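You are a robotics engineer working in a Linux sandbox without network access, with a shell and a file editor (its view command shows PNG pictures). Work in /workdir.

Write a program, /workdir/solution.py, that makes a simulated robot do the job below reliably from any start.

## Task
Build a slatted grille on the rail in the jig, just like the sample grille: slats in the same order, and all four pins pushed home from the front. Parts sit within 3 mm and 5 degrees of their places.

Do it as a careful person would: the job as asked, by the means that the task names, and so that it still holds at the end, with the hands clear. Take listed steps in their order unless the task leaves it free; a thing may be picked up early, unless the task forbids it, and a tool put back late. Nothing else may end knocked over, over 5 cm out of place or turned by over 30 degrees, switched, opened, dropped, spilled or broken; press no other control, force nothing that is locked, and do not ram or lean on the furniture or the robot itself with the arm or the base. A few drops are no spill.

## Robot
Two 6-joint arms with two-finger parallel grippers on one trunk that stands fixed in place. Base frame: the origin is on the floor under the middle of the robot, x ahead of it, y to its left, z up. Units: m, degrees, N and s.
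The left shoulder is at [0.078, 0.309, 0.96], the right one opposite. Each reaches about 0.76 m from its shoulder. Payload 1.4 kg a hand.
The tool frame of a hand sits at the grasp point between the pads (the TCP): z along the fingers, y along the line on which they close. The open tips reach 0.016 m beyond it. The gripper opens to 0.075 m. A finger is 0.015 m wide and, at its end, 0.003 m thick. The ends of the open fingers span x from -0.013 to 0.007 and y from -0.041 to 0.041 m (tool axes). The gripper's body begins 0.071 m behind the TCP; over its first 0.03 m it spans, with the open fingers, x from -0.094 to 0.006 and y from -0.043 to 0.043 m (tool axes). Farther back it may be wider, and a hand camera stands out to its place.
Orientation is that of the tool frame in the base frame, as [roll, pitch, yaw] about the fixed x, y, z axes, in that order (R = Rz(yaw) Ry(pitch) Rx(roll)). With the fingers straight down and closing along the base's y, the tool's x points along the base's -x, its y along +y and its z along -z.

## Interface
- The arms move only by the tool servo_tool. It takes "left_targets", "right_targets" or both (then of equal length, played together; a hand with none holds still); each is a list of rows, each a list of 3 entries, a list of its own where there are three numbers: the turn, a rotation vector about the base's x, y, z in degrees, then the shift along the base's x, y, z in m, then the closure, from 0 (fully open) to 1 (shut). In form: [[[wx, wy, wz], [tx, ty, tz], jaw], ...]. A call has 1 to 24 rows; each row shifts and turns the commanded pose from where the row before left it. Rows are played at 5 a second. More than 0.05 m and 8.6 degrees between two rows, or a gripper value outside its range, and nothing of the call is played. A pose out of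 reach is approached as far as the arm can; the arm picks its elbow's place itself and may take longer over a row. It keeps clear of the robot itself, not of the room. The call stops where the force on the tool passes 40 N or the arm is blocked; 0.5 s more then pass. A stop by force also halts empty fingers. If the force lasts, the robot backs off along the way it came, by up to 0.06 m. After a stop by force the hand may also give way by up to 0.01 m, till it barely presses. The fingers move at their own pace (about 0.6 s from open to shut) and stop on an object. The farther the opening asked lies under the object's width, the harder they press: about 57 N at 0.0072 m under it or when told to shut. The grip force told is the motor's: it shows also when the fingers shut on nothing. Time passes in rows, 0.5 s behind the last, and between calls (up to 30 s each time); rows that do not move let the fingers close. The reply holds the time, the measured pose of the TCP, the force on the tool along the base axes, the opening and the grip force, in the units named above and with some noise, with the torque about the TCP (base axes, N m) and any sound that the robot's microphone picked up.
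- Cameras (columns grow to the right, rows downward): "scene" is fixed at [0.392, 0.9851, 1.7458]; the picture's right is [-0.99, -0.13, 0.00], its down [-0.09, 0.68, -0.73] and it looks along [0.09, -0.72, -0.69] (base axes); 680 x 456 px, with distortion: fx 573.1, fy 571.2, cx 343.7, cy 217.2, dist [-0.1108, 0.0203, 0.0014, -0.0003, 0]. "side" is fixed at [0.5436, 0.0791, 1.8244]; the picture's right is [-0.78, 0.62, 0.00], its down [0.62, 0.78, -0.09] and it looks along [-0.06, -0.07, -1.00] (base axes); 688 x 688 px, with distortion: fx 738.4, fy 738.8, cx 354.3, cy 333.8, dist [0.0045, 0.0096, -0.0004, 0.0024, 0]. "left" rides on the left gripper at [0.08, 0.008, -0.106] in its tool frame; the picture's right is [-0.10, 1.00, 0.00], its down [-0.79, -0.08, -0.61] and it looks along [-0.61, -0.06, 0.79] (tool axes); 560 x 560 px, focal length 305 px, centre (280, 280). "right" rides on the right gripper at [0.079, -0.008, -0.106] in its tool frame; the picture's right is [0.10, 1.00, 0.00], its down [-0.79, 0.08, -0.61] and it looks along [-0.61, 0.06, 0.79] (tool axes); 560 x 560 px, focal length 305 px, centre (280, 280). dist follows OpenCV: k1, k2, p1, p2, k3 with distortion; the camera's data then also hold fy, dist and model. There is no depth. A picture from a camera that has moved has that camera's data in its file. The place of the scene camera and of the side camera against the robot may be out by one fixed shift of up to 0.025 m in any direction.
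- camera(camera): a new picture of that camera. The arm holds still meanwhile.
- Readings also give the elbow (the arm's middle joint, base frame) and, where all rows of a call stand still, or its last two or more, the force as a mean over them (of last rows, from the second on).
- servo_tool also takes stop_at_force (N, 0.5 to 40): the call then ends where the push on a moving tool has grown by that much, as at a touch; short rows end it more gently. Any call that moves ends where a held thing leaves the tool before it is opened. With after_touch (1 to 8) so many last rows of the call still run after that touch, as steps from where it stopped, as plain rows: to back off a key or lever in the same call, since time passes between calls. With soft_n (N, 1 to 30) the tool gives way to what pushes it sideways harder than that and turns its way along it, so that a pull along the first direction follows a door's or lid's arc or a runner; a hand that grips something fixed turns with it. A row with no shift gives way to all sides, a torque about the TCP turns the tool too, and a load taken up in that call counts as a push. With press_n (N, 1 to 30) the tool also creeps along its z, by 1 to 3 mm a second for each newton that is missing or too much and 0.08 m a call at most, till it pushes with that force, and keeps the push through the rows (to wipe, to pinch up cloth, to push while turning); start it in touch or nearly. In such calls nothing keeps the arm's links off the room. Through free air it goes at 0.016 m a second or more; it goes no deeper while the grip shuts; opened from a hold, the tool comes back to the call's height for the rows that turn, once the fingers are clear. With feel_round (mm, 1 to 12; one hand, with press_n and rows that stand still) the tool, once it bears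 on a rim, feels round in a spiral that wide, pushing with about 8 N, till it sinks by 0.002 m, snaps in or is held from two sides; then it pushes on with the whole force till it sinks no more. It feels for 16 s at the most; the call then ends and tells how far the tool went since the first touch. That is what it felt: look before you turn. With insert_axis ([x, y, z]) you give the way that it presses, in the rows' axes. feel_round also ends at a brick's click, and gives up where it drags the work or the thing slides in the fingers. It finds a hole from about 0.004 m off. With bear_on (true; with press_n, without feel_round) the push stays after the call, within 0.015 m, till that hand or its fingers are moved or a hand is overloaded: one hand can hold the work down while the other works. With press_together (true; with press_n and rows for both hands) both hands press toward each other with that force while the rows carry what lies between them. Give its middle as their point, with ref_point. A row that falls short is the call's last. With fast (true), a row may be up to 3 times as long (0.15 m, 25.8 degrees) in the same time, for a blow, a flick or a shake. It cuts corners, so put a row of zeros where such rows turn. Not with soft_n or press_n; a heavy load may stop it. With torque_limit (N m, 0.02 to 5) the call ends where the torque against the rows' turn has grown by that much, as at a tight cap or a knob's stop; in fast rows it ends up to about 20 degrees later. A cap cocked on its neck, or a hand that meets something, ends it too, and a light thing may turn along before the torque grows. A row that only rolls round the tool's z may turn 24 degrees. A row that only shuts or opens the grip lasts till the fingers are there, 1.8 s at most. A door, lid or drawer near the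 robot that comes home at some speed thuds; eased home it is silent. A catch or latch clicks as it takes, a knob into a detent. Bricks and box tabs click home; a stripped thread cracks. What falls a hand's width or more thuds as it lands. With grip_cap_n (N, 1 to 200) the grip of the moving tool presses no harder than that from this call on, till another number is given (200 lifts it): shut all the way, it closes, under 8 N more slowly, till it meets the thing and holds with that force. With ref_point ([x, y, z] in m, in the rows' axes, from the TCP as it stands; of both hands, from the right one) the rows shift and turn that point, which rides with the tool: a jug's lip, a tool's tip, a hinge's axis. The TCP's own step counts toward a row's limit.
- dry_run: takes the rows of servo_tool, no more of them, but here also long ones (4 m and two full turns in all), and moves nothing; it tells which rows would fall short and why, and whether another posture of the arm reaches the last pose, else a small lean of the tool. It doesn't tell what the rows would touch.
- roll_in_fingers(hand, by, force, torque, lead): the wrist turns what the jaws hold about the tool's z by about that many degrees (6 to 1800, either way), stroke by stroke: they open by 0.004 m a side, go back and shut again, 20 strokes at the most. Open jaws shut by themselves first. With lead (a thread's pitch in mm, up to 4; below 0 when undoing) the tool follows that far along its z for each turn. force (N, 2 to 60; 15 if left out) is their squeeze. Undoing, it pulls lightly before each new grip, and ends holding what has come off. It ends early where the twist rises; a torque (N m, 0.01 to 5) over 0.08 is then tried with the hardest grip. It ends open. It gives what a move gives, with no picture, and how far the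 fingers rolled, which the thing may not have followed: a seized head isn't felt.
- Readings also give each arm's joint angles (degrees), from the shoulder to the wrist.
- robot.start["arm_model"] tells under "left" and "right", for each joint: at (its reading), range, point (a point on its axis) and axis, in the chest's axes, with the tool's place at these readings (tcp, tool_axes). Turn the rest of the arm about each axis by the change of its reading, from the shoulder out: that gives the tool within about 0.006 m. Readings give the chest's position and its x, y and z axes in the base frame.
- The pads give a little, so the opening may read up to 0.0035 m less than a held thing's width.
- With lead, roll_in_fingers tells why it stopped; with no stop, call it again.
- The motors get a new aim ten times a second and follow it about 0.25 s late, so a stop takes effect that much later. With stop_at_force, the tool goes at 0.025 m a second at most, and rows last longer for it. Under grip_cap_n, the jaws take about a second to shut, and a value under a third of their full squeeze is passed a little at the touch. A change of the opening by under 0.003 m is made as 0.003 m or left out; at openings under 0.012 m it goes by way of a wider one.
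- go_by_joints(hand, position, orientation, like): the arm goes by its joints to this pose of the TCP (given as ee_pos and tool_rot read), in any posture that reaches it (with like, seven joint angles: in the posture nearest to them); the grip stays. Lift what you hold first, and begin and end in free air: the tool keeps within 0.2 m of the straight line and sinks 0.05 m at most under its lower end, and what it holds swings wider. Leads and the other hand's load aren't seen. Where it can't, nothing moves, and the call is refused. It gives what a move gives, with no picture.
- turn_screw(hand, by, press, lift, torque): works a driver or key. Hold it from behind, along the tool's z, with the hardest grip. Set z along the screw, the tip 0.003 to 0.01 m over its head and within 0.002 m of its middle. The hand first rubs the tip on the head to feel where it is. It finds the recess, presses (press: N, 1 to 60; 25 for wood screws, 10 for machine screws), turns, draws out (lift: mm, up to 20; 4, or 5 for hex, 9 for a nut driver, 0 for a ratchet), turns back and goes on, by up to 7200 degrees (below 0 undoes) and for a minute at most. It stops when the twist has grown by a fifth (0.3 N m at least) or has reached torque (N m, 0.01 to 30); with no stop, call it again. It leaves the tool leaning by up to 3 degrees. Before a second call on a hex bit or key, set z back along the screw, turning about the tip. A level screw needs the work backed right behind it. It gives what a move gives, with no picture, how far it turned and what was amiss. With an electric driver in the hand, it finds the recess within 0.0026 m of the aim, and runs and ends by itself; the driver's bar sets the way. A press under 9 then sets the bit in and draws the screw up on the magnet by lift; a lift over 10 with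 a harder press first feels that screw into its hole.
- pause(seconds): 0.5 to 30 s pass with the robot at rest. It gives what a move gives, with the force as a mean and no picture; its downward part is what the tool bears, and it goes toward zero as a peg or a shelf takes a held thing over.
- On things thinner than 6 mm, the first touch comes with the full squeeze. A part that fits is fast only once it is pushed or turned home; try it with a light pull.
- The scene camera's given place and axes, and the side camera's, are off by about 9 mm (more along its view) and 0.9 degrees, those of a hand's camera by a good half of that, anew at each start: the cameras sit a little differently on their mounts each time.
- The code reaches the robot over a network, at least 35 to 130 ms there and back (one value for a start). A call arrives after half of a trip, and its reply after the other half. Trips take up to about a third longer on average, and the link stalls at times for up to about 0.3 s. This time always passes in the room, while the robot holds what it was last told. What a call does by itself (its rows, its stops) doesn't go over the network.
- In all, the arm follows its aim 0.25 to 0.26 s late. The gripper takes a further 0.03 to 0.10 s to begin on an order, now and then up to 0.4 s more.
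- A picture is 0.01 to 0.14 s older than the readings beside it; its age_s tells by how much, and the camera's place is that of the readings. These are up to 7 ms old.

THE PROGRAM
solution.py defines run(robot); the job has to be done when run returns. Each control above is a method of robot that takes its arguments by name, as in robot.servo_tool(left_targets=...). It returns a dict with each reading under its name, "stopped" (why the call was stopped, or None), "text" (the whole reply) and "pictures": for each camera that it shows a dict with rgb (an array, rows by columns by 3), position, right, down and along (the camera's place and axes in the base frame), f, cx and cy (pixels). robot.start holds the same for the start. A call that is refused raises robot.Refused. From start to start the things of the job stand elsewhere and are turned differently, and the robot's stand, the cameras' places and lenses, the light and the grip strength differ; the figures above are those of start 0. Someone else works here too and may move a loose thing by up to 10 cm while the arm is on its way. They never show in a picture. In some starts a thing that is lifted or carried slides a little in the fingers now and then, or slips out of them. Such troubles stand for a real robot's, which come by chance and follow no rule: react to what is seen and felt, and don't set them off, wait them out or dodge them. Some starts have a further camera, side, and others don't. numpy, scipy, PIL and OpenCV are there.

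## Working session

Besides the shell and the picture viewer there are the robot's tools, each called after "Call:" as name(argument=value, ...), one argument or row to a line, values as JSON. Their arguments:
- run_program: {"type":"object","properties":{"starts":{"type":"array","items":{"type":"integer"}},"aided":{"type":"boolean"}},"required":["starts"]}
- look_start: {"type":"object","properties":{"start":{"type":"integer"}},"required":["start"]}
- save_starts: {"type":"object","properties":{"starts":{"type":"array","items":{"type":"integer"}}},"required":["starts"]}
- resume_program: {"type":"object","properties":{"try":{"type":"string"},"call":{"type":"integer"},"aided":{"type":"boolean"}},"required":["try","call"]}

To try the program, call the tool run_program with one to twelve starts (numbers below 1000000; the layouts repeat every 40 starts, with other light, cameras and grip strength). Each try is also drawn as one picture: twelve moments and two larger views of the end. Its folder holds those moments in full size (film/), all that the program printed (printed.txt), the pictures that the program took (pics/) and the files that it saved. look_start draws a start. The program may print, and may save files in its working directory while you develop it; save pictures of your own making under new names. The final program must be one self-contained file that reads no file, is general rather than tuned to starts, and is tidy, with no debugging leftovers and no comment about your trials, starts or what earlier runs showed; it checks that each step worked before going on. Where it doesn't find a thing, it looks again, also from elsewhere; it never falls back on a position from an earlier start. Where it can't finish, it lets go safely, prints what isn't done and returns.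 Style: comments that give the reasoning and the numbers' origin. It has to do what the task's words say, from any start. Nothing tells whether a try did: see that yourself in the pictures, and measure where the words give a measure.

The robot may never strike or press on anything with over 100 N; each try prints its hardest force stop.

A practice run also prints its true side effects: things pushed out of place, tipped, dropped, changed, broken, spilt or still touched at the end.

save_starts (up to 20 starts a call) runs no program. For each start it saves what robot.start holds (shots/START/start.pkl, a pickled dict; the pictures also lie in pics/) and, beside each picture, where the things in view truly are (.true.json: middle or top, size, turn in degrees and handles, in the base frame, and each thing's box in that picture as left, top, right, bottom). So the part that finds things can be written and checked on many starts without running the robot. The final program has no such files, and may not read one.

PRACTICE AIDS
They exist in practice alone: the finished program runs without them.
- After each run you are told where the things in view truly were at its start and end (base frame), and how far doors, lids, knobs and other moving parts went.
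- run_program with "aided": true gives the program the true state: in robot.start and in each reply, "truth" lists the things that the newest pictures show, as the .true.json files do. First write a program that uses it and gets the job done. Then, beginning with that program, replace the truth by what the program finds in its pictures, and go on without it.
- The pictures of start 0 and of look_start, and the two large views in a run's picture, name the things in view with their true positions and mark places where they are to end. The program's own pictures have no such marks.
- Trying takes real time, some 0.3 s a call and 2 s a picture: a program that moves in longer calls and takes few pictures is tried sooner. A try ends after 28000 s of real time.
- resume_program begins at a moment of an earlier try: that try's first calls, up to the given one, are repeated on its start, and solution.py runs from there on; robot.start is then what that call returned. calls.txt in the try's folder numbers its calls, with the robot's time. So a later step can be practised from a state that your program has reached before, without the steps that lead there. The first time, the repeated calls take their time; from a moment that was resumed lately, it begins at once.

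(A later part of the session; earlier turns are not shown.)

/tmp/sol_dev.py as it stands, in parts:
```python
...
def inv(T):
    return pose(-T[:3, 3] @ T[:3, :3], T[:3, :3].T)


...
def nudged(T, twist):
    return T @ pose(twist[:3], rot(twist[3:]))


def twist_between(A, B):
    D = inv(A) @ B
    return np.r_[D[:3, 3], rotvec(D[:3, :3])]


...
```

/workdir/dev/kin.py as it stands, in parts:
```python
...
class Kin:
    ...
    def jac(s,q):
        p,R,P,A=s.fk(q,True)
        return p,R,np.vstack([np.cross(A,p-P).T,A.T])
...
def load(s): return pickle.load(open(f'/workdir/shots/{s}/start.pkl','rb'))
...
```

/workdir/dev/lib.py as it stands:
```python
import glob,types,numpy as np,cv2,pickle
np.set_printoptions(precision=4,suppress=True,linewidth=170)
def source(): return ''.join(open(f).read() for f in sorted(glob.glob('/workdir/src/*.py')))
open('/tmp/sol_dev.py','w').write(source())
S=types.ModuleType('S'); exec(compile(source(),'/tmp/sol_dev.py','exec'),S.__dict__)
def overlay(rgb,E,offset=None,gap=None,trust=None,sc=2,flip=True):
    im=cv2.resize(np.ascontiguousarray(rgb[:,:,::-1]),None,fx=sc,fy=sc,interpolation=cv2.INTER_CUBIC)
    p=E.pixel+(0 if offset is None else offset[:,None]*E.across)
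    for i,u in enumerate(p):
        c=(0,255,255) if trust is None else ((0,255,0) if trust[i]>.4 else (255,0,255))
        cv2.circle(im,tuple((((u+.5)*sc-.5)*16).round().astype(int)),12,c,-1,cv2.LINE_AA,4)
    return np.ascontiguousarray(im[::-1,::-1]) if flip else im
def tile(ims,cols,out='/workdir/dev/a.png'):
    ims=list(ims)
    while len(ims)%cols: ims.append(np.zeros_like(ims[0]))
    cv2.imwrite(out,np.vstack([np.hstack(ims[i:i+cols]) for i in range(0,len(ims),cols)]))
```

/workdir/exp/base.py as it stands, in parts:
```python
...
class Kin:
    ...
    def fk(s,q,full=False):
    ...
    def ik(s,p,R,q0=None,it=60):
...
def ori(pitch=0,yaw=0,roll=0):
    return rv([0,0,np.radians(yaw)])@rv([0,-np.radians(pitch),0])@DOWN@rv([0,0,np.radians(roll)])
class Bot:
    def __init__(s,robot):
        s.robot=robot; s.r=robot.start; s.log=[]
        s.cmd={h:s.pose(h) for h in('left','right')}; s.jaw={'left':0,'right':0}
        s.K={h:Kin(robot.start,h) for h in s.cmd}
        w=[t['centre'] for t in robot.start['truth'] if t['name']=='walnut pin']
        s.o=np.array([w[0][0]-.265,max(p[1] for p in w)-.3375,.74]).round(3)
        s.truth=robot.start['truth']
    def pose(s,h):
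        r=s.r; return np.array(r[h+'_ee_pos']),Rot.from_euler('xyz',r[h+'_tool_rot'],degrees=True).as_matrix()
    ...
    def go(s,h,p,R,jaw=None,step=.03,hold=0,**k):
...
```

```bash
cd /workdir
cd dev; cat > kinfit.py <<'E'
from fit1 import *
from kin import Kin
from scipy.optimize import least_squares
data=pickle.load(open('kinerr.pkl','rb'))
def torque(K,q):
    p,R,P,A=K.fk(q,True);m=[(1,1.2,(P[1]+P[2])/2),(2,1.,(P[2]+P[3])/2),(3,.45,(P[3]+P[4])/2),(4,.4,P[5]),(5,.7,p+R@[-.04,0,-.09])]
    return np.array([sum(A[j]@np.cross(c-P[j],[0,0,-9.81*ms]) for k,ms,c in m if k>=j) for j in range(6)])
for key,(K,rows) in data.items():
    Q=[K.ik(T[:3,3],T[:3,:3],q)[0] for i,q,T,C0,C in rows];tau=[torque(K,q) for q in Q]
    dirs=[np.sign(np.round(q-Q[max(0,i-1)],2)) for i,q in enumerate(Q)]
    print(key)
    for name,use in(('off+cam+grav',(1,1,1,0,0,0,0,0)),('+base',(1,1,1,1,0,0,0,0)),('+scale',(1,1,1,0,1,0,0,0)),('+base+scale',(1,1,1,1,1,0,0,0)),('sin',(1,1,1,0,1,0,0,1)),('sin+back',(1,1,1,0,1,1,0,1)),('sin+gsign',(1,1,1,0,1,0,1,1)),('all',(1,1,1,1,1,1,1,1))):
        sd=(np.array([[.03]*6,[.003]*3+[.008]*3,[.01]*6,[.005]*3+[.02]*3,[.03]*6,[.005]*6,[.005]*6,[.03]*6])*np.array(use)[:,None])
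        def res(z):
            x=z.reshape(-1,6)*sd;r=[]
            for (i,_,T,C0,C),q,t,d in zip(rows,Q,tau,dirs):
                c=q-np.radians([0,0,90,0,90,0])
                Tm=S.nudged(np.eye(4),x[3])@S.pose(*K.fk(q+x[0]+x[2]*t+x[4]*np.sin(c)+x[7]*(np.cos(c)-1)+x[5]*d+x[6]*np.tanh(t/.05)))
                Cm=S.nudged(Tm@S.inv(T)@C0,x[1]);F=S.pose([0,0,.25])
                r.append(S.twist_between(C@F,Cm@F)/([.0003]*3+[.0015]*3))
            return np.r_[np.ravel(r),z]
        s=least_squares(res,np.zeros(sd.size),loss='soft_l1',f_scale=2,max_nfev=8);r=s.fun[:-sd.size].reshape(-1,6)*([.3]*3+[.086]*3)
        print('  ',name.ljust(14),np.sqrt((r**2).mean(0)).round(2))
        if name=='all' :
            x=s.x.reshape(-1,6)*sd
            for n,v in zip('off cam grav base sin back gsign cos'.split(),x): print('       ',n,(v*([1e3]*3+[57.3]*3 if n in('cam','base') else 57.3)).round(2))
E
time python3 kinfit.py
```

```text
(2, 'left')
   off+cam+grav   [1.11 0.56 0.65 0.19 0.16 0.11]
   +base          [0.63 0.4  0.45 0.08 0.08 0.09]
   +scale         [0.89 0.47 0.68 0.19 0.17 0.14]
   +base+scale    [0.62 0.29 0.29 0.06 0.07 0.08]
   sin            [0.85 0.45 0.69 0.19 0.18 0.14]
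   sin+back       [0.67 0.41 0.6  0.19 0.2  0.13]
   sin+gsign      [0.85 0.45 0.68 0.19 0.18 0.14]
   all            [0.3  0.19 0.2  0.05 0.04 0.05]
        off [-0.55  0.12  0.   -0.19  0.22  0.99]
        cam [-0.67 -1.05  0.56 -0.14 -0.08 -0.11]
        grav [0.   0.01 0.06 0.05 0.02 0.  ]
        base [ 3.46  2.37 -1.28  0.16 -0.31 -0.57]
        sin [-0.06  0.06 -0.17  0.32 -0.09 -0.  ]
        back [-0.11 -0.02  0.   -0.01 -0.02 -0.02]
        gsign [-0.    0.    0.    0.02  0.06  0.  ]
        cos [-0.07  0.13 -0.16  0.37  0.1   0.01]
(2, 'right')
   off+cam+grav   [3.21 1.06 1.47 0.21 0.22 0.31]
   +base          [1.68 1.3  1.74 0.27 0.27 0.95]
   +scale         [2.24 1.27 3.09 0.36 0.26 0.43]
   +base+scale    [1.17 1.16 1.53 0.26 0.21 0.98]
   sin            [1.86 1.13 3.12 0.27 0.25 0.42]
   sin+back       [2.27 1.09 3.17 0.43 0.27 0.43]
   sin+gsign      [1.89 0.94 2.95 0.3  0.26 0.42]
   all            [1.   1.06 1.43 0.26 0.21 0.98]
        off [ 0.13  0.14  0.23  0.29  0.69 -0.66]
        cam [-0.04  0.15  0.25 -0.01  0.02 -0.05]
        grav [-0.    0.02  0.14  0.02 -0.01  0.  ]
        base [ 0.56 -0.14  0.07 -0.14  0.37  0.21]
        sin [-0.33 -0.08  0.11  0.26  0.19 -0.08]
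        back [-0.02 -0.    0.   -0.    0.02  0.  ]
        gsign [ 0.    0.    0.01  0.01 -0.02  0.  ]
        cos [ 0.09 -0.01 -0.02 -0.16 -0.03  0.13]
(17, 'left')
   off+cam+grav   [1.43 0.9  0.68 0.11 0.22 0.1 ]
   +base          [3.04 3.3  1.52 0.63 0.48 0.28]
   +scale         [1.64 1.41 0.86 0.18 0.25 0.17]
   +base+scale    [2.27 2.86 0.86 0.62 0.51 0.28]
   sin            [1.81 2.54 1.06 0.5  0.45 0.21]
   sin+back       [1.39 1.78 1.02 0.37 0.36 0.2 ]
   sin+gsign      [1.83 2.53 1.06 0.5  0.45 0.21]
   all            [2.1  2.76 0.84 0.61 0.5  0.29]
        off [ 0.02  0.    0.1   0.54 -0.62 -0.18]
        cam [ 0.1   0.48  0.16 -0.   -0.03 -0.01]
        grav [-0.   -0.02  0.06  0.03 -0.01  0.  ]
        base [ 0.54  0.16  0.82 -0.11  0.47 -0.15]
        sin [-0.26 -0.03 -0.04  0.47  0.17 -0.09]
        back [-0.03 -0.01  0.01 -0.01  0.01 -0.  ]
        gsign [ 0.    0.    0.    0.01 -0.01  0.  ]
        cos [ 0.13  0.02  0.03 -0.3   0.05  0.03]
(17, 'right')
   off+cam+grav   [2.29 1.05 1.75 0.3  0.29 0.34]
   +base          [2.1  1.29 1.94 0.37 0.23 0.35]
   +scale         [1.93 0.61 0.89 0.12 0.15 0.39]
   +base+scale    [1.84 1.05 1.62 0.31 0.21 0.37]
   sin            [1.53 0.73 0.92 0.13 0.15 0.4 ]
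   sin+back       [1.23 0.65 0.97 0.12 0.14 0.39]
   sin+gsign      [1.52 0.71 0.92 0.13 0.15 0.39]
   all            [1.27 0.9  1.21 0.3  0.23 0.35]
        off [-0.18  0.35  0.26 -0.32  0.32  0.85]
        cam [-1.32 -0.43  0.79 -0.04 -0.12  0.07]
        grav [ 0.   -0.    0.1  -0.08 -0.02  0.  ]
        base [ 0.4   0.1  -1.36  0.21  0.12  0.04]
        sin [-0.14 -0.26 -0.19  0.02  0.25 -0.05]
        back [-0.07 -0.05 -0.03  0.02  0.02 -0.01]
        gsign [ 0.    0.01  0.01 -0.01 -0.02  0.  ]
        cos [ 0.18  0.1   0.17 -0.18 -0.07 -0.12]
(25, 'left')
   off+cam+grav   [2.58 1.68 1.92 0.35 0.21 0.34]
   +base          [1.5  0.6  1.46 0.32 0.24 0.24]
   +scale         [1.69 1.31 1.24 0.43 0.46 0.41]
   +base+scale    [1.09 0.48 0.93 0.2  0.14 0.3 ]
   sin            [1.83 1.32 1.15 0.43 0.45 0.37]
   sin+back       [1.87 1.34 0.95 0.49 0.76 0.48]
   sin+gsign      [1.78 1.33 1.15 0.43 0.46 0.38]
   all            [0.87 0.69 0.76 0.26 0.17 0.81]
        off [-0.88  1.34  0.29  1.07 -1.1  -3.21]
        cam [-0.99  3.88  6.44  0.07 -0.17  0.24]
        grav [ 0.   -0.03 -0.04  0.26 -0.02 -0.  ]
        base [ 3.41  3.13 -0.77  0.24 -0.03 -0.38]
        sin [-0.37 -0.6  -0.41  0.73  0.43 -0.78]
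        back [-0.1  -0.08  0.02  0.03 -0.05 -0.07]
        gsign [ 0.    0.04  0.01  0.05  0.02 -0.  ]
        cos [ 0.21  0.21 -0.05  0.5   0.4  -0.46]
(25, 'right')
   off+cam+grav   [4.7  9.33 1.27 1.13 0.71 0.47]
   +base          [3.61 8.66 1.78 1.09 0.24 0.44]
   +scale         [4.84 9.58 1.13 1.23 1.09 0.48]
   +base+scale    [4.51 9.29 1.76 1.11 0.48 0.4 ]
   sin            [4.73 9.37 1.67 1.44 2.13 0.62]
   sin+back       [4.75 9.39 1.68 1.43 2.15 0.61]
   sin+gsign      [4.74 9.37 1.68 1.44 2.14 0.62]
   all            [4.05 8.67 2.19 1.04 0.48 0.38]
        off [-0.4   0.67  0.05  1.06  2.79  3.98]
        cam [ 1.61 -0.59 -2.1   0.06 -0.22  0.09]
        grav [-0.   -0.04  0.13  0.17  0.02  0.  ]
        base [ 0.42 -0.3   0.83 -0.32  0.01 -0.08]
        sin [ 0.29 -0.64 -0.27  0.43 -0.36 -0.43]
        back [-0.05 -0.04  0.06  0.07 -0.03 -0.07]
        gsign [-0.    0.02  0.    0.03 -0.03  0.  ]
        cos [-1.04 -0.2  -0.97 -0.18  0.   -0.21]
real	0m51.513s
user	1m19.157s
sys	0m0.169s
```

```bash
cd /workdir/dev; cat > kinfit.py <<'E'
from fit1 import *
from kin import Kin
data=pickle.load(open('kinerr.pkl','rb'))
def torque(K,q):
    p,R,P,A=K.fk(q,True);m=[(1,1.2,(P[1]+P[2])/2),(2,1.,(P[2]+P[3])/2),(3,.45,(P[3]+P[4])/2),(4,.4,P[5]),(5,.7,p+R@[-.04,0,-.09])]
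    return np.array([sum(A[j]@np.cross(c-P[j],[0,0,-9.81*ms]) for k,ms,c in m if k>=j) for j in range(6)])
for key,(K,rows) in data.items():
    Q=[K.ik(T[:3,3],T[:3,:3],q)[0] for i,q,T,C0,C in rows];tau=[torque(K,q) for q in Q]
    dirs=[np.sign(np.round(q-Q[max(0,i-1)],2)) for i,q in enumerate(Q)]
    print(key)
    for name,use in(('off+cam+grav',(1,1,1,0,0,0,0,0)),('+back',(1,1,1,0,0,1,0,0)),('+base',(1,1,1,1,0,0,0,0)),('+base+back',(1,1,1,1,0,1,1,0)),('sin+back',(1,1,1,0,1,1,1,1)),('all',(1,1,1,1,1,1,1,1))):
        sd=(np.array([[.03]*6,[.003]*3+[.008]*3,[.01]*6,[.005]*3+[.02]*3,[.02]*6,[.003]*6,[.003]*6,[.02]*6])*np.array(use)[:,None])
        def res(z):
            x=z.reshape(-1,6)*sd;r=[]
            for (i,_,T,C0,C),q,t,d in zip(rows,Q,tau,dirs):
                c=q-np.radians([0,0,90,0,90,0])
                Tm=S.nudged(np.eye(4),x[3]);Tm=S.pose(K.pt[0])@Tm@S.pose(-K.pt[0])@S.pose(*K.fk(q+x[0]+x[2]*t+x[4]*np.sin(c)+x[7]*(np.cos(c)-1)+x[5]*d+x[6]*np.tanh(t/.05)))
                Cm=S.nudged(Tm@S.inv(T)@C0,x[1]);F=S.pose([0,0,.25])
                r.append(S.twist_between(C@F,Cm@F)/([.0003]*3+[.0015]*3))
            return np.ravel(r)
        z=np.zeros(sd.size);r=res(z);J=np.array([(res(z+.01*e)-r)/.01 if s else r*0 for e,s in zip(np.eye(sd.size),sd.ravel())]).T;w=np.ones(len(r))
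        for it in range(15):
            z-=np.linalg.solve(J.T@(J*w[:,None])+np.eye(len(z)),J.T@(w*r)+z);r=res(z);w=np.repeat(1/(1+(r.reshape(-1,6)**2).mean(1)/4),6)
        r=r.reshape(-1,6)*([.3]*3+[.086]*3)
        print('  ',name.ljust(14),(1.48*np.median(np.abs(r),0)).round(2),np.abs(r).max(0).round(1))
        if name=='all' and key[0]!=17:
            x=z.reshape(-1,6)*sd
            for n,v in zip('off cam grav base sin back gsign cos'.split(),x): print('       ',n,(v*([1e3]*3+[57.3]*3 if n in('cam','base') else 57.3)).round(2))
E
time python3 kinfit.py
```

```text
(2, 'left')
   off+cam+grav   [0.7  0.64 0.58 0.09 0.08 0.16] [2.1 0.9 0.7 0.2 0.2 0.2]
   +back          [0.48 0.36 0.21 0.09 0.08 0.1 ] [1.3 1.1 0.7 0.2 0.2 0.3]
   +base          [0.62 0.35 0.33 0.07 0.08 0.1 ] [1.6 0.6 0.6 0.2 0.2 0.2]
   +base+back     [0.15 0.26 0.24 0.05 0.03 0.03] [0.9 0.3 0.4 0.1 0.1 0.1]
   sin+back       [0.45 0.27 0.21 0.08 0.07 0.1 ] [1.  1.1 0.6 0.1 0.2 0.3]
   all            [0.16 0.21 0.13 0.05 0.03 0.03] [0.8 0.2 0.4 0.1 0.1 0.1]
        off [ 0.07  0.69 -0.59 -0.21  0.18  1.08]
        cam [-0.84 -1.72  1.46 -0.09 -0.08 -0.1 ]
        grav [ 0.   -0.07  0.14  0.15  0.35 -0.  ]
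        base [ 2.03 -0.25 -0.06  0.11 -0.54 -0.03]
        sin [-0.11  0.89 -0.08  0.42  0.01  0.  ]
        back [-0.11 -0.01  0.01 -0.01 -0.03 -0.01]
        gsign [ 0.    0.01 -0.01  0.05  0.07 -0.  ]
        cos [-0.21  0.4  -0.24  0.3   0.09  0.  ]
(2, 'right')
   off+cam+grav   [1.85 1.04 0.86 0.21 0.21 0.12] [8.2 3.2 1.8 0.4 0.4 0.7]
   +back          [1.17 0.79 0.7  0.22 0.14 0.11] [8.  2.9 1.6 0.3 0.4 0.7]
   +base          [0.53 0.31 0.26 0.07 0.1  0.07] [1.5 1.  0.6 0.2 0.2 0.1]
   +base+back     [0.29 0.23 0.12 0.04 0.04 0.04] [0.6 0.6 0.3 0.1 0.1 0.1]
   sin+back       [0.87 0.61 0.72 0.24 0.23 0.21] [2.5 2.1 2.3 0.4 0.6 1.2]
   all            [0.28 0.24 0.1  0.04 0.04 0.03] [0.5 0.6 0.4 0.1 0.1 0.1]
        off [-0.01  0.25  0.42  1.95  0.67 -1.38]
        cam [ 1.1  -0.67  4.36  0.06  0.05 -0.16]
        grav [ 0.    0.05 -0.01  0.19  0.27  0.04]
        base [ 9.55  2.48 -3.42 -0.13 -0.9  -0.  ]
        sin [ 0.04 -0.06 -0.13  0.44 -0.01  0.08]
        back [-0.11 -0.03 -0.   -0.01 -0.02 -0.06]
        gsign [0.   0.   0.   0.03 0.08 0.08]
        cos [ 0.06  0.27 -0.17  0.59  0.09  0.01]
(17, 'left')
   off+cam+grav   [1.23 0.53 0.76 0.15 0.24 0.09] [3.9 1.3 1.3 0.3 0.5 0.3]
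   +back          [1.   0.53 0.62 0.14 0.11 0.08] [2.5 1.4 0.9 0.2 0.5 0.3]
   +base          [0.85 0.4  0.23 0.04 0.12 0.09] [1.5 0.6 0.9 0.2 0.2 0.1]
   +base+back     [0.39 0.26 0.17 0.04 0.03 0.03] [0.5 0.5 0.7 0.1 0.1 0.1]
   sin+back       [0.46 0.57 0.49 0.19 0.12 0.15] [1.3 1.3 0.8 0.2 0.4 0.4]
   all            [0.21 0.19 0.13 0.04 0.03 0.02] [0.4 0.3 0.4 0.1 0.1 0.1]
(17, 'right')
   off+cam+grav   [1.12 0.79 0.66 0.08 0.18 0.14] [2.8 1.5 2.8 0.3 0.5 0.8]
   +back          [0.77 0.52 0.67 0.08 0.14 0.14] [2.9 1.2 2.9 0.3 0.5 0.9]
   +base          [0.76 0.35 0.33 0.07 0.1  0.08] [1.8 0.7 1.  0.1 0.2 0.1]
   +base+back     [0.3  0.17 0.22 0.04 0.04 0.04] [1.2 0.7 0.3 0.1 0.1 0.1]
   sin+back       [0.52 0.39 0.57 0.08 0.13 0.18] [1.1 1.  2.1 0.3 0.3 1. ]
   all            [0.31 0.14 0.22 0.04 0.04 0.03] [1.2 0.6 0.4 0.1 0.1 0.1]
(25, 'left')
   off+cam+grav   [1.46 0.66 0.63 0.26 0.2  0.17] [4.1 3.8 2.3 0.6 0.5 0.6]
   +back          [1.06 0.67 0.48 0.21 0.12 0.16] [5.  3.6 2.2 0.6 0.5 0.5]
   +base          [0.9  0.43 0.29 0.09 0.14 0.11] [2.  0.8 1.5 0.3 0.2 0.2]
   +base+back     [0.18 0.29 0.25 0.09 0.04 0.04] [0.7 0.6 1.6 0.3 0.2 0.2]
   sin+back       [0.72 0.71 0.33 0.2  0.07 0.23] [2.  1.8 2.  0.7 0.3 0.9]
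   all            [0.16 0.19 0.2  0.06 0.04 0.06] [0.6 0.5 1.4 0.3 0.2 0.2]
        off [-0.34  1.72 -2.22  2.73 -1.23 -3.34]
        cam [-1.    2.1   8.61  0.56 -0.16  0.28]
        grav [ 0.   -0.11  0.21  0.08  0.15 -0.02]
        base [ 7.28 -0.1  -6.36  0.3  -1.21  0.16]
        sin [-0.09  1.02 -0.02  0.55 -0.07 -0.01]
        back [-0.14 -0.01  0.02  0.01 -0.05 -0.03]
        gsign [ 0.    0.02 -0.02  0.03  0.07 -0.04]
        cos [ 0.2   0.06 -0.08  0.56  0.36  0.1 ]
(25, 'right')
   off+cam+grav   [1.73 1.07 1.28 0.18 0.23 0.21] [ 9.4 40.7  2.8  5.7  0.5  1.9]
   +back          [1.36 0.55 1.19 0.18 0.18 0.21] [ 9.9 41.6  3.2  5.8  0.8  1.7]
   +base          [0.8  0.47 0.46 0.09 0.12 0.1 ] [ 2.4 41.3  1.   5.   0.4  1.7]
   +base+back     [0.29 0.18 0.21 0.07 0.06 0.04] [ 3.7 41.6  1.6  5.1  0.5  1.6]
   sin+back       [0.95 0.61 0.87 0.16 0.16 0.23] [ 2.9 41.   2.7  5.7  0.7  1.8]
   all            [0.23 0.14 0.22 0.05 0.03 0.06] [ 3.4 40.9  1.8  5.   0.5  1.6]
        off [ 0.8   0.67 -1.07  2.43  2.98  5.09]
        cam [ 5.47 -3.27 -9.4  -0.21 -0.46 -0.2 ]
        grav [ 0.    0.01  0.19  0.42 -0.26  0.  ]
        base [13.68 -2.75 -1.95  0.23 -0.58  0.35]
        sin [-0.15  0.23  0.15  0.28 -0.4  -0.09]
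        back [-0.11 -0.04  0.   -0.01 -0.03 -0.01]
        gsign [ 0.    0.01 -0.01  0.02  0.01  0.01]
        cos [-0.07  0.04 -0.16 -0.38 -0.13  0.06]
real	0m6.147s
user	0m6.314s
sys	0m0.036s
```

```bash
cd /workdir
python3 - <<'E'
s=open('exp/base.py').read()
s=s.replace("class Bot:","import builtins\n_f=open('out.txt','w')\ndef print(*a): builtins.print(*a,file=_f,flush=True)\nclass Bot:")
open('exp/base.py','w').write(s)
E
cat > exp/e3.py <<'E'
def run(robot):
    b=Bot(robot); rng=np.random.default_rng(1); h='right'; K=b.K[h]; rec=[]
    def note(tag,qc):
        rec.append((tag,b.r['time_s'],qc,K.ik(*b.pose(h),b.q(h))[0],np.r_[b.r[h+'_wrist_force'],b.r[h+'_moment']],b.pose(h),b.cmd[h]))
    def play(qs,tag):
        p,R=b.cmd[h];rw=[]
        for q in qs:
            p1,R1=K.fk(q);rw.append([np.degrees(Rot.from_matrix(R1@R.T).as_rotvec()).tolist(),(p1-p).tolist(),b.jaw[h]]);p,R=p1,R1
        b.rows(h,rw);note(tag,qs[-1])
    b.go(h,np.array([.5,-.1,1.0])-b.o,ori(60))
    q0=K.ik(*b.cmd[h],b.q(h))[0];note('hold',q0)
    for i in range(12): play([q0],'hold')
    for a in list(np.arange(.1,1.55,.1))+list(np.arange(1.4,-.55,-.1)): play([q0+np.radians(a)],'ramp')
    for i in range(4): play([q0+np.radians(-.5)]*10,'hold')
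    for k,(amp,n,per) in enumerate([(0,12,1),(.5,12,1),(1,12,1),(1.5,12,1),(.5,12,2),(1,12,2),(1,22,1)]):
        for rep in range(6):
            q1=q0+np.radians(rng.uniform(-2,2,6));play([q1],'step')
            A=np.radians(amp)*np.linspace(1,0,n)*(-1)**np.arange(n)
            play([q1+a for a in np.repeat(A,per)],f'dith{k}')
            play([q1],f'after{k}')
    pickle.dump((rec,robot.start['arm_model']),open('rec.pkl','wb'))
E
cat exp/base.py exp/e3.py > solution.py
```

```text
(no output)
```

Call:
run_program(
  starts=[17],
  aided=true,
)

```text
start 17: the program crashed; ended at 137 s after 108 calls; force stops 0; side effects: none; picture: runs/006_start17/film.png
truly, at the start (base frame, m): grille stile middle [0.304, 0.042, 0.749], turned -12.0 degrees; grille stile middle [0.415, -0.002, 0.749], turned -1.0 degrees; white slat middle [0.305, -0.25, 0.754], turned -90.0 degrees; beech slat middle [0.305, 0.29, 0.758], turned -90.0 degrees; walnut slat middle [0.457, -0.25, 0.754], turned -90.0 degrees; beech slat middle [0.343, 0.29, 0.758], turned -90.0 degrees; white slat middle [0.343, -0.25, 0.754], turned -90.0 degrees; beech slat middle [0.381, 0.29, 0.758], turned -90.0 degrees; white slat middle [0.381, -0.25, 0.754], turned -90.0 degrees; beech slat middle [0.419, 0.29, 0.758], turned -90.0 degrees; walnut slat middle [0.495, -0.25, 0.754], turned -90.0 degrees; beech slat middle [0.457, 0.29, 0.758], turned -90.0 degrees; white slat middle [0.419, -0.25, 0.754], turned -90.0 degrees; top grille rail middle [0.709, -0.12, 0.756], turned -62.0 degrees; walnut pin middle [0.57, 0.358, 0.757], turned -90.0 degrees; walnut pin middle [0.57, 0.313, 0.757], turned -90.0 degrees
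truly, at the end (base frame, m): grille stile middle [0.304, 0.042, 0.749], turned -12.0 degrees; grille stile middle [0.415, -0.002, 0.749], turned -1.0 degrees; white slat middle [0.305, -0.25, 0.754], turned -90.0 degrees; beech slat middle [0.305, 0.29, 0.758], turned -90.0 degrees; walnut slat middle [0.457, -0.25, 0.754], turned -90.0 degrees; beech slat middle [0.343, 0.29, 0.758], turned -90.0 degrees; white slat middle [0.343, -0.25, 0.754], turned -90.0 degrees; beech slat middle [0.381, 0.29, 0.758], turned -90.0 degrees; white slat middle [0.381, -0.25, 0.754], turned -90.0 degrees; beech slat middle [0.419, 0.29, 0.758], turned -90.0 degrees; walnut slat middle [0.495, -0.25, 0.754], turned -90.0 degrees; beech slat middle [0.457, 0.29, 0.758], turned -90.0 degrees; white slat middle [0.419, -0.25, 0.754], turned -90.0 degrees; top grille rail middle [0.709, -0.12, 0.756], turned -62.0 degrees; walnut pin middle [0.57, 0.358, 0.757], turned -90.0 degrees; walnut pin middle [0.57, 0.313, 0.757], turned -90.0 degrees
Traceback (most recent call last):
  File "solution.py", line 98, in run
    play([q1+a for a in np.repeat(A,per)],f'dith{k}')
    ~~~~^^^^^^^^^^^^^^^^^^^^^^^^^^^^^^^^^^^^^^^^^^^^^
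  File "solution.py", line 88, in play
    b.rows(h,rw);note(tag,qs[-1])
    ~~~~~~^^^^^^
  File "solution.py", line 54, in rows
    s.r=r=s.robot.servo_tool(**{h+'_targets':rw},**k)
          ~~~~~~~~~~~~~~~~~~^^^^^^^^^^^^^^^^^^^^^^^^^
Refused: row 2 steps farther than a row can; nothing moved
```

```bash
cd /workdir/dev; cat > ctl.py <<'E'
from kin import *
import sys,glob
np.set_printoptions(precision=2,suppress=True,linewidth=170,floatmode='fixed',sign=' ')
rec,_=pickle.load(open(sorted(glob.glob('/workdir/runs/*/rec.pkl'))[-1],'rb'));K=Kin(load(17),'right');q0=rec[0][2];G={}
for tag,t,qc,q,w,P,C in rec:
    if tag in('hold','ramp'): print(tag,t,round(np.degrees(qc-q0)[0],1),np.degrees(q-qc),K.jac(q)[2].T@w)
    else: G.setdefault(tag,[]).append(np.r_[np.degrees(q-qc),(P[0]-C[0])*1e3])
for k in sorted(G): print(k,np.mean(G[k],0)[6:],np.std(G[k],0))
E
python3 ctl.py
```

```text
Traceback (most recent call last):
  File "/workdir/dev/ctl.py", line 4, in <module>
    rec,_=pickle.load(open(sorted(glob.glob('/workdir/runs/*/rec.pkl'))[-1],'rb'));K=Kin(load(17),'right');q0=rec[0][2];G={}
                           ~~~~~~~~~~~~~~~~~~~~~~~~~~~~~~~~~~~~~~~~~~~~^^^^
IndexError: list index out of range
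```

```bash
cd /workdir; sed -i 's/play(\[q1+a for a in/play([q1+a*np.array([1,1,-1,1,1,1]) for a in/; s/\[(0,12,1),(.5,12,1),(1,12,1),(1.5,12,1),(.5,12,2),(1,12,2),(1,22,1)\]/[(0,12,1),(.5,12,1),(1,12,1),(.25,12,1),(.5,12,2),(1,22,1)]/' exp/e3.py; cat exp/base.py exp/e3.py > solution.py
```

```text
(no output)
```

Call:
run_program(
  starts=[17],
  aided=true,
)

```text
start 17: the program ran to its end; ended at 246 s after 160 calls; force stops 0; side effects: none; picture: runs/007_start17/film.png
truly, at the start (base frame, m): grille stile middle [0.304, 0.042, 0.749], turned -12.0 degrees; grille stile middle [0.415, -0.002, 0.749], turned -1.0 degrees; white slat middle [0.305, -0.25, 0.754], turned -90.0 degrees; beech slat middle [0.305, 0.29, 0.758], turned -90.0 degrees; walnut slat middle [0.457, -0.25, 0.754], turned -90.0 degrees; beech slat middle [0.343, 0.29, 0.758], turned -90.0 degrees; white slat middle [0.343, -0.25, 0.754], turned -90.0 degrees; beech slat middle [0.381, 0.29, 0.758], turned -90.0 degrees; white slat middle [0.381, -0.25, 0.754], turned -90.0 degrees; beech slat middle [0.419, 0.29, 0.758], turned -90.0 degrees; walnut slat middle [0.495, -0.25, 0.754], turned -90.0 degrees; beech slat middle [0.457, 0.29, 0.758], turned -90.0 degrees; white slat middle [0.419, -0.25, 0.754], turned -90.0 degrees; top grille rail middle [0.709, -0.12, 0.756], turned -62.0 degrees; walnut pin middle [0.57, 0.358, 0.757], turned -90.0 degrees; walnut pin middle [0.57, 0.313, 0.757], turned -90.0 degrees
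truly, at the end (base frame, m): grille stile middle [0.304, 0.042, 0.749], turned -12.0 degrees; grille stile middle [0.415, -0.002, 0.749], turned -1.0 degrees; white slat middle [0.305, -0.25, 0.754], turned -90.0 degrees; beech slat middle [0.305, 0.29, 0.758], turned -90.0 degrees; walnut slat middle [0.457, -0.25, 0.754], turned -90.0 degrees; beech slat middle [0.343, 0.29, 0.758], turned -90.0 degrees; white slat middle [0.343, -0.25, 0.754], turned -90.0 degrees; beech slat middle [0.381, 0.29, 0.758], turned -90.0 degrees; white slat middle [0.381, -0.25, 0.754], turned -90.0 degrees; beech slat middle [0.419, 0.29, 0.758], turned -90.0 degrees; walnut slat middle [0.495, -0.25, 0.754], turned -90.0 degrees; beech slat middle [0.457, 0.29, 0.758], turned -90.0 degrees; white slat middle [0.419, -0.25, 0.754], turned -90.0 degrees; top grille rail middle [0.709, -0.12, 0.756], turned -62.0 degrees; walnut pin middle [0.57, 0.358, 0.757], turned -90.0 degrees; walnut pin middle [0.57, 0.313, 0.757], turned -90.0 degrees
```

```bash
cd /workdir/dev; python3 ctl.py
```

```text
hold 2.5 0.0 [ 0.03 -0.31 -0.12  0.24 -0.19  0.13] [-0.10 -1.44 -1.21 -0.41  0.07 -0.00]
hold 3.3 0.0 [-0.01 -0.35 -0.11  0.14 -0.21  0.15] [ 0.25 -0.21 -0.33 -0.18 -0.13  0.04]
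hold 4.2 0.0 [ 0.00 -0.33 -0.12  0.14 -0.20  0.16] [ 0.20 -0.28 -0.09  0.02 -0.02 -0.01]
hold 5.0 0.0 [ 0.05 -0.32 -0.16  0.21 -0.07  0.20] [ 0.09 -0.53 -0.68 -0.32 -0.05  0.00]
hold 5.8 0.0 [ 0.02 -0.34 -0.10  0.13 -0.18  0.12] [-0.01 -0.43 -0.30 -0.10  0.03 -0.01]
hold 6.6 0.0 [ 0.02 -0.34 -0.10  0.13 -0.18  0.12] [-0.16 -0.74 -0.69 -0.26  0.08 -0.03]
hold 7.4 0.0 [ 0.02 -0.33 -0.08  0.11 -0.18  0.12] [-0.19  0.26  0.32  0.18  0.03 -0.03]
hold 8.2 0.0 [ 0.02 -0.33 -0.08  0.11 -0.18  0.12] [-0.23 -0.25 -0.28 -0.12  0.05 -0.03]
hold 9.1 0.0 [ 0.00 -0.30 -0.20  0.29 -0.22  0.16] [-0.28 -0.91 -0.81 -0.32  0.15 -0.01]
hold 9.9 0.0 [ 0.01 -0.31 -0.16  0.27 -0.21  0.16] [-0.02 -0.58 -0.54 -0.21  0.03  0.02]
hold 10.7 0.0 [ 0.01 -0.31 -0.16  0.27 -0.21  0.16] [ 0.06 -0.80 -0.66 -0.25  0.04  0.02]
hold 11.5 0.0 [ 0.01 -0.30 -0.14  0.25 -0.21  0.16] [ 0.04 -0.58 -0.52 -0.20  0.00 -0.01]
hold 12.3 0.0 [ 0.01 -0.30 -0.14  0.25 -0.21  0.16] [ 0.32 -0.18 -0.16 -0.06 -0.12  0.01]
ramp 13.1 0.1 [-0.08 -0.40 -0.04 -0.17 -0.28  0.02] [-0.17 -0.27 -0.32 -0.13  0.03 -0.00]
ramp 14.0 0.2 [-0.13 -0.38  0.39 -0.46 -0.44  0.11] [-0.95  0.95  2.97  1.75  0.55 -0.24]
ramp 14.8 0.3 [-0.09 -0.29  0.21 -0.43 -0.19 -0.11] [-0.84 -0.03  0.30  0.20  0.29 -0.10]
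ramp 15.6 0.4 [-0.17 -0.42  0.22 -0.59 -0.27 -0.20] [-0.47 -0.48 -0.75 -0.38  0.17 -0.04]
ramp 16.4 0.5 [-0.22 -0.50  0.59 -0.25 -0.38 -0.26] [-0.56  0.44  1.33  0.71  0.29  0.01]
ramp 17.2 0.6 [-0.22 -0.59  0.52 -0.47 -0.37 -0.29] [ 0.23 -0.49 -0.75 -0.35 -0.09  0.02]
ramp 18.1 0.7 [-0.24 -0.42  0.35 -0.10 -0.27 -0.10] [ 0.43 -0.82 -1.46 -0.74 -0.12  0.08]
ramp 18.9 0.8 [-0.21 -0.42  0.23 -0.13 -0.27 -0.11] [-1.01  0.69  2.52  1.51  0.55 -0.15]
ramp 19.8 0.9 [-0.23 -0.58  0.18 -0.23 -0.39 -0.22] [-0.13  0.04  0.06  0.05  0.05 -0.06]
ramp 20.6 1.0 [-0.27 -0.55  0.36 -0.45 -0.38 -0.28] [-0.26 -0.25 -0.31 -0.14  0.09 -0.07]
ramp 21.4 1.1 [-0.33 -0.50  0.29 -0.51 -0.49 -0.36] [ 0.29 -0.29 -1.49 -0.88 -0.21  0.01]
ramp 22.2 1.2 [-0.19 -0.45  0.20 -0.58 -0.44 -0.19] [-1.22  0.41  1.97  1.24  0.46 -0.25]
ramp 23.0 1.3 [-0.02 -0.53  0.44 -0.59 -0.31  0.00] [-0.08 -0.41 -0.39 -0.14  0.02 -0.06]
ramp 23.9 1.4 [-0.11 -0.41  0.35 -0.07 -0.36  0.01] [-0.97  1.11  2.55  1.43  0.37 -0.20]
ramp 24.7 1.5 [-0.23 -0.57  0.28 -0.19 -0.57 -0.12] [-0.13 -0.06 -0.11 -0.04  0.04 -0.06]
ramp 25.5 1.4 [-0.21 -0.49  0.30 -0.01 -0.53 -0.08] [-0.05  0.95  1.47  0.72 -0.02 -0.02]
ramp 26.3 1.3 [-0.15 -0.30  0.30  0.12 -0.37  0.01] [-0.74  0.67  1.72  1.01  0.33 -0.14]
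ramp 27.1 1.2 [ 0.02 -0.22  0.46 -0.27 -0.22  0.12] [-0.57  0.48  1.42  0.84  0.22 -0.14]
ramp 27.9 1.1 [-0.04 -0.13  0.51 -0.13 -0.18  0.17] [-0.42  0.30  0.54  0.30  0.16 -0.06]
ramp 28.7 1.0 [ 0.01  0.03  0.45 -0.06 -0.11  0.30] [-0.83  0.78  1.35  0.71  0.26 -0.10]
ramp 29.6 0.9 [-0.01  0.03  0.15 -0.17  0.01  0.29] [ 0.99 -0.19 -2.08 -1.35 -0.44  0.24]
ramp 30.5 0.8 [ 0.01  0.16  0.23 -0.10  0.04  0.33] [-0.15  0.17 -0.02 -0.07  0.05  0.03]
ramp 31.3 0.7 [ 0.15  0.23  0.18  0.09  0.19  0.46] [-0.13  0.66  1.51  0.83  0.08 -0.04]
ramp 32.1 0.6 [ 0.05  0.27  0.23  0.16  0.00  0.18] [ 0.16  0.74  0.28  0.01 -0.15  0.08]
ramp 32.9 0.5 [ 0.16  0.20  0.33 -0.12  0.19  0.30] [ 0.25  0.15 -0.35 -0.28 -0.12  0.06]
ramp 33.7 0.4 [ 0.23  0.29  0.32  0.09  0.27  0.38] [ 0.01  1.70  2.45  1.19 -0.02 -0.01]
ramp 34.5 0.3 [ 0.19  0.16  0.28 -0.04  0.33  0.44] [ 0.38 -0.06 -0.67 -0.45 -0.19  0.08]
ramp 35.4 0.2 [ 0.27  0.28  0.31  0.11  0.42  0.48] [ 0.20  0.38  0.84  0.45 -0.02  0.03]
ramp 36.2 0.1 [ 0.22  0.16  0.33 -0.25  0.08  0.16] [ 0.77  0.32 -2.02 -1.41 -0.62  0.15]
ramp 37.0 0.0 [ 0.06  0.38  0.14  0.15  0.21  0.24] [-0.24  0.45  0.60  0.28  0.05  0.03]
ramp 37.8 -0.1 [ 0.21  0.27  0.29 -0.31  0.28  0.28] [ 0.48 -0.15 -1.11 -0.69 -0.23  0.08]
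ramp 38.6 -0.2 [ 0.16  0.41  0.32 -0.19  0.35  0.30] [ 0.12  0.49  0.41  0.15 -0.07  0.04]
ramp 39.6 -0.3 [ 0.32  0.34  0.27 -0.18  0.30  0.24] [-0.95  1.16  2.68  1.50  0.36 -0.18]
ramp 40.5 -0.4 [ 0.13  0.43  0.14  0.11  0.26  0.17] [ 0.02  1.10  1.04  0.41 -0.09  0.06]
ramp 41.3 -0.5 [ 0.18  0.39  0.30 -0.27  0.48  0.34] [ 0.47 -0.07 -0.43 -0.27 -0.20  0.07]
hold 43.9 -0.5 [ 0.18  0.39  0.30 -0.27  0.48  0.34] [ 0.45 -0.18 -0.33 -0.17 -0.14  0.06]
hold 46.5 -0.5 [ 0.18  0.39  0.30 -0.27  0.48  0.34] [ 0.23  0.04 -0.53 -0.36 -0.15  0.04]
hold 49.1 -0.5 [ 0.18  0.39  0.28 -0.24  0.48  0.34] [ 0.37  0.11 -0.20 -0.16 -0.19  0.06]
hold 51.7 -0.5 [ 0.17  0.37  0.28 -0.23  0.47  0.33] [ 0.28  0.41  0.09 -0.04 -0.18  0.06]
after0 [-0.75 -1.34 -0.80] [ 0.10  0.35  0.13  0.19  0.33  0.11  0.42  1.60  2.42]
after1 [-0.06 -0.60 -1.29] [ 0.08  0.16  0.11  0.18  0.13  0.12  0.59  0.69  0.51]
after2 [ 0.13 -0.39 -0.98] [ 0.05  0.07  0.11  0.10  0.08  0.12  0.31  0.45  0.57]
after3 [ 0.28 -0.31 -0.79] [ 0.07  0.16  0.20  0.14  0.14  0.12  0.56  0.56  2.53]
after4 [ 0.30 -0.50 -0.85] [ 0.06  0.17  0.20  0.12  0.10  0.11  0.63  0.21  1.20]
after5 [ 0.76 -0.41 -0.40] [ 0.11  0.09  0.11  0.11  0.20  0.13  0.54  0.56  0.33]
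dith0 [-0.75 -1.34 -0.82] [ 0.10  0.35  0.14  0.19  0.33  0.11  0.42  1.63  2.40]
dith1 [-0.08 -0.60 -1.30] [ 0.08  0.16  0.12  0.17  0.13  0.12  0.62  0.69  0.49]
dith2 [ 0.13 -0.44 -0.94] [ 0.06  0.09  0.12  0.11  0.11  0.13  0.33  0.42  0.59]
dith3 [ 0.28 -0.31 -0.77] [ 0.06  0.16  0.21  0.14  0.13  0.11  0.56  0.56  2.57]
dith4 [ 0.30 -0.50 -0.87] [ 0.06  0.17  0.20  0.12  0.10  0.11  0.63  0.21  1.20]
dith5 [ 0.75 -0.41 -0.40] [ 0.10  0.08  0.11  0.13  0.19  0.13  0.54  0.56  0.33]
step [ 0.19 -0.44 -0.55] [ 0.16  0.36  0.38  0.26  0.32  0.19  1.11  1.68  3.72]
```

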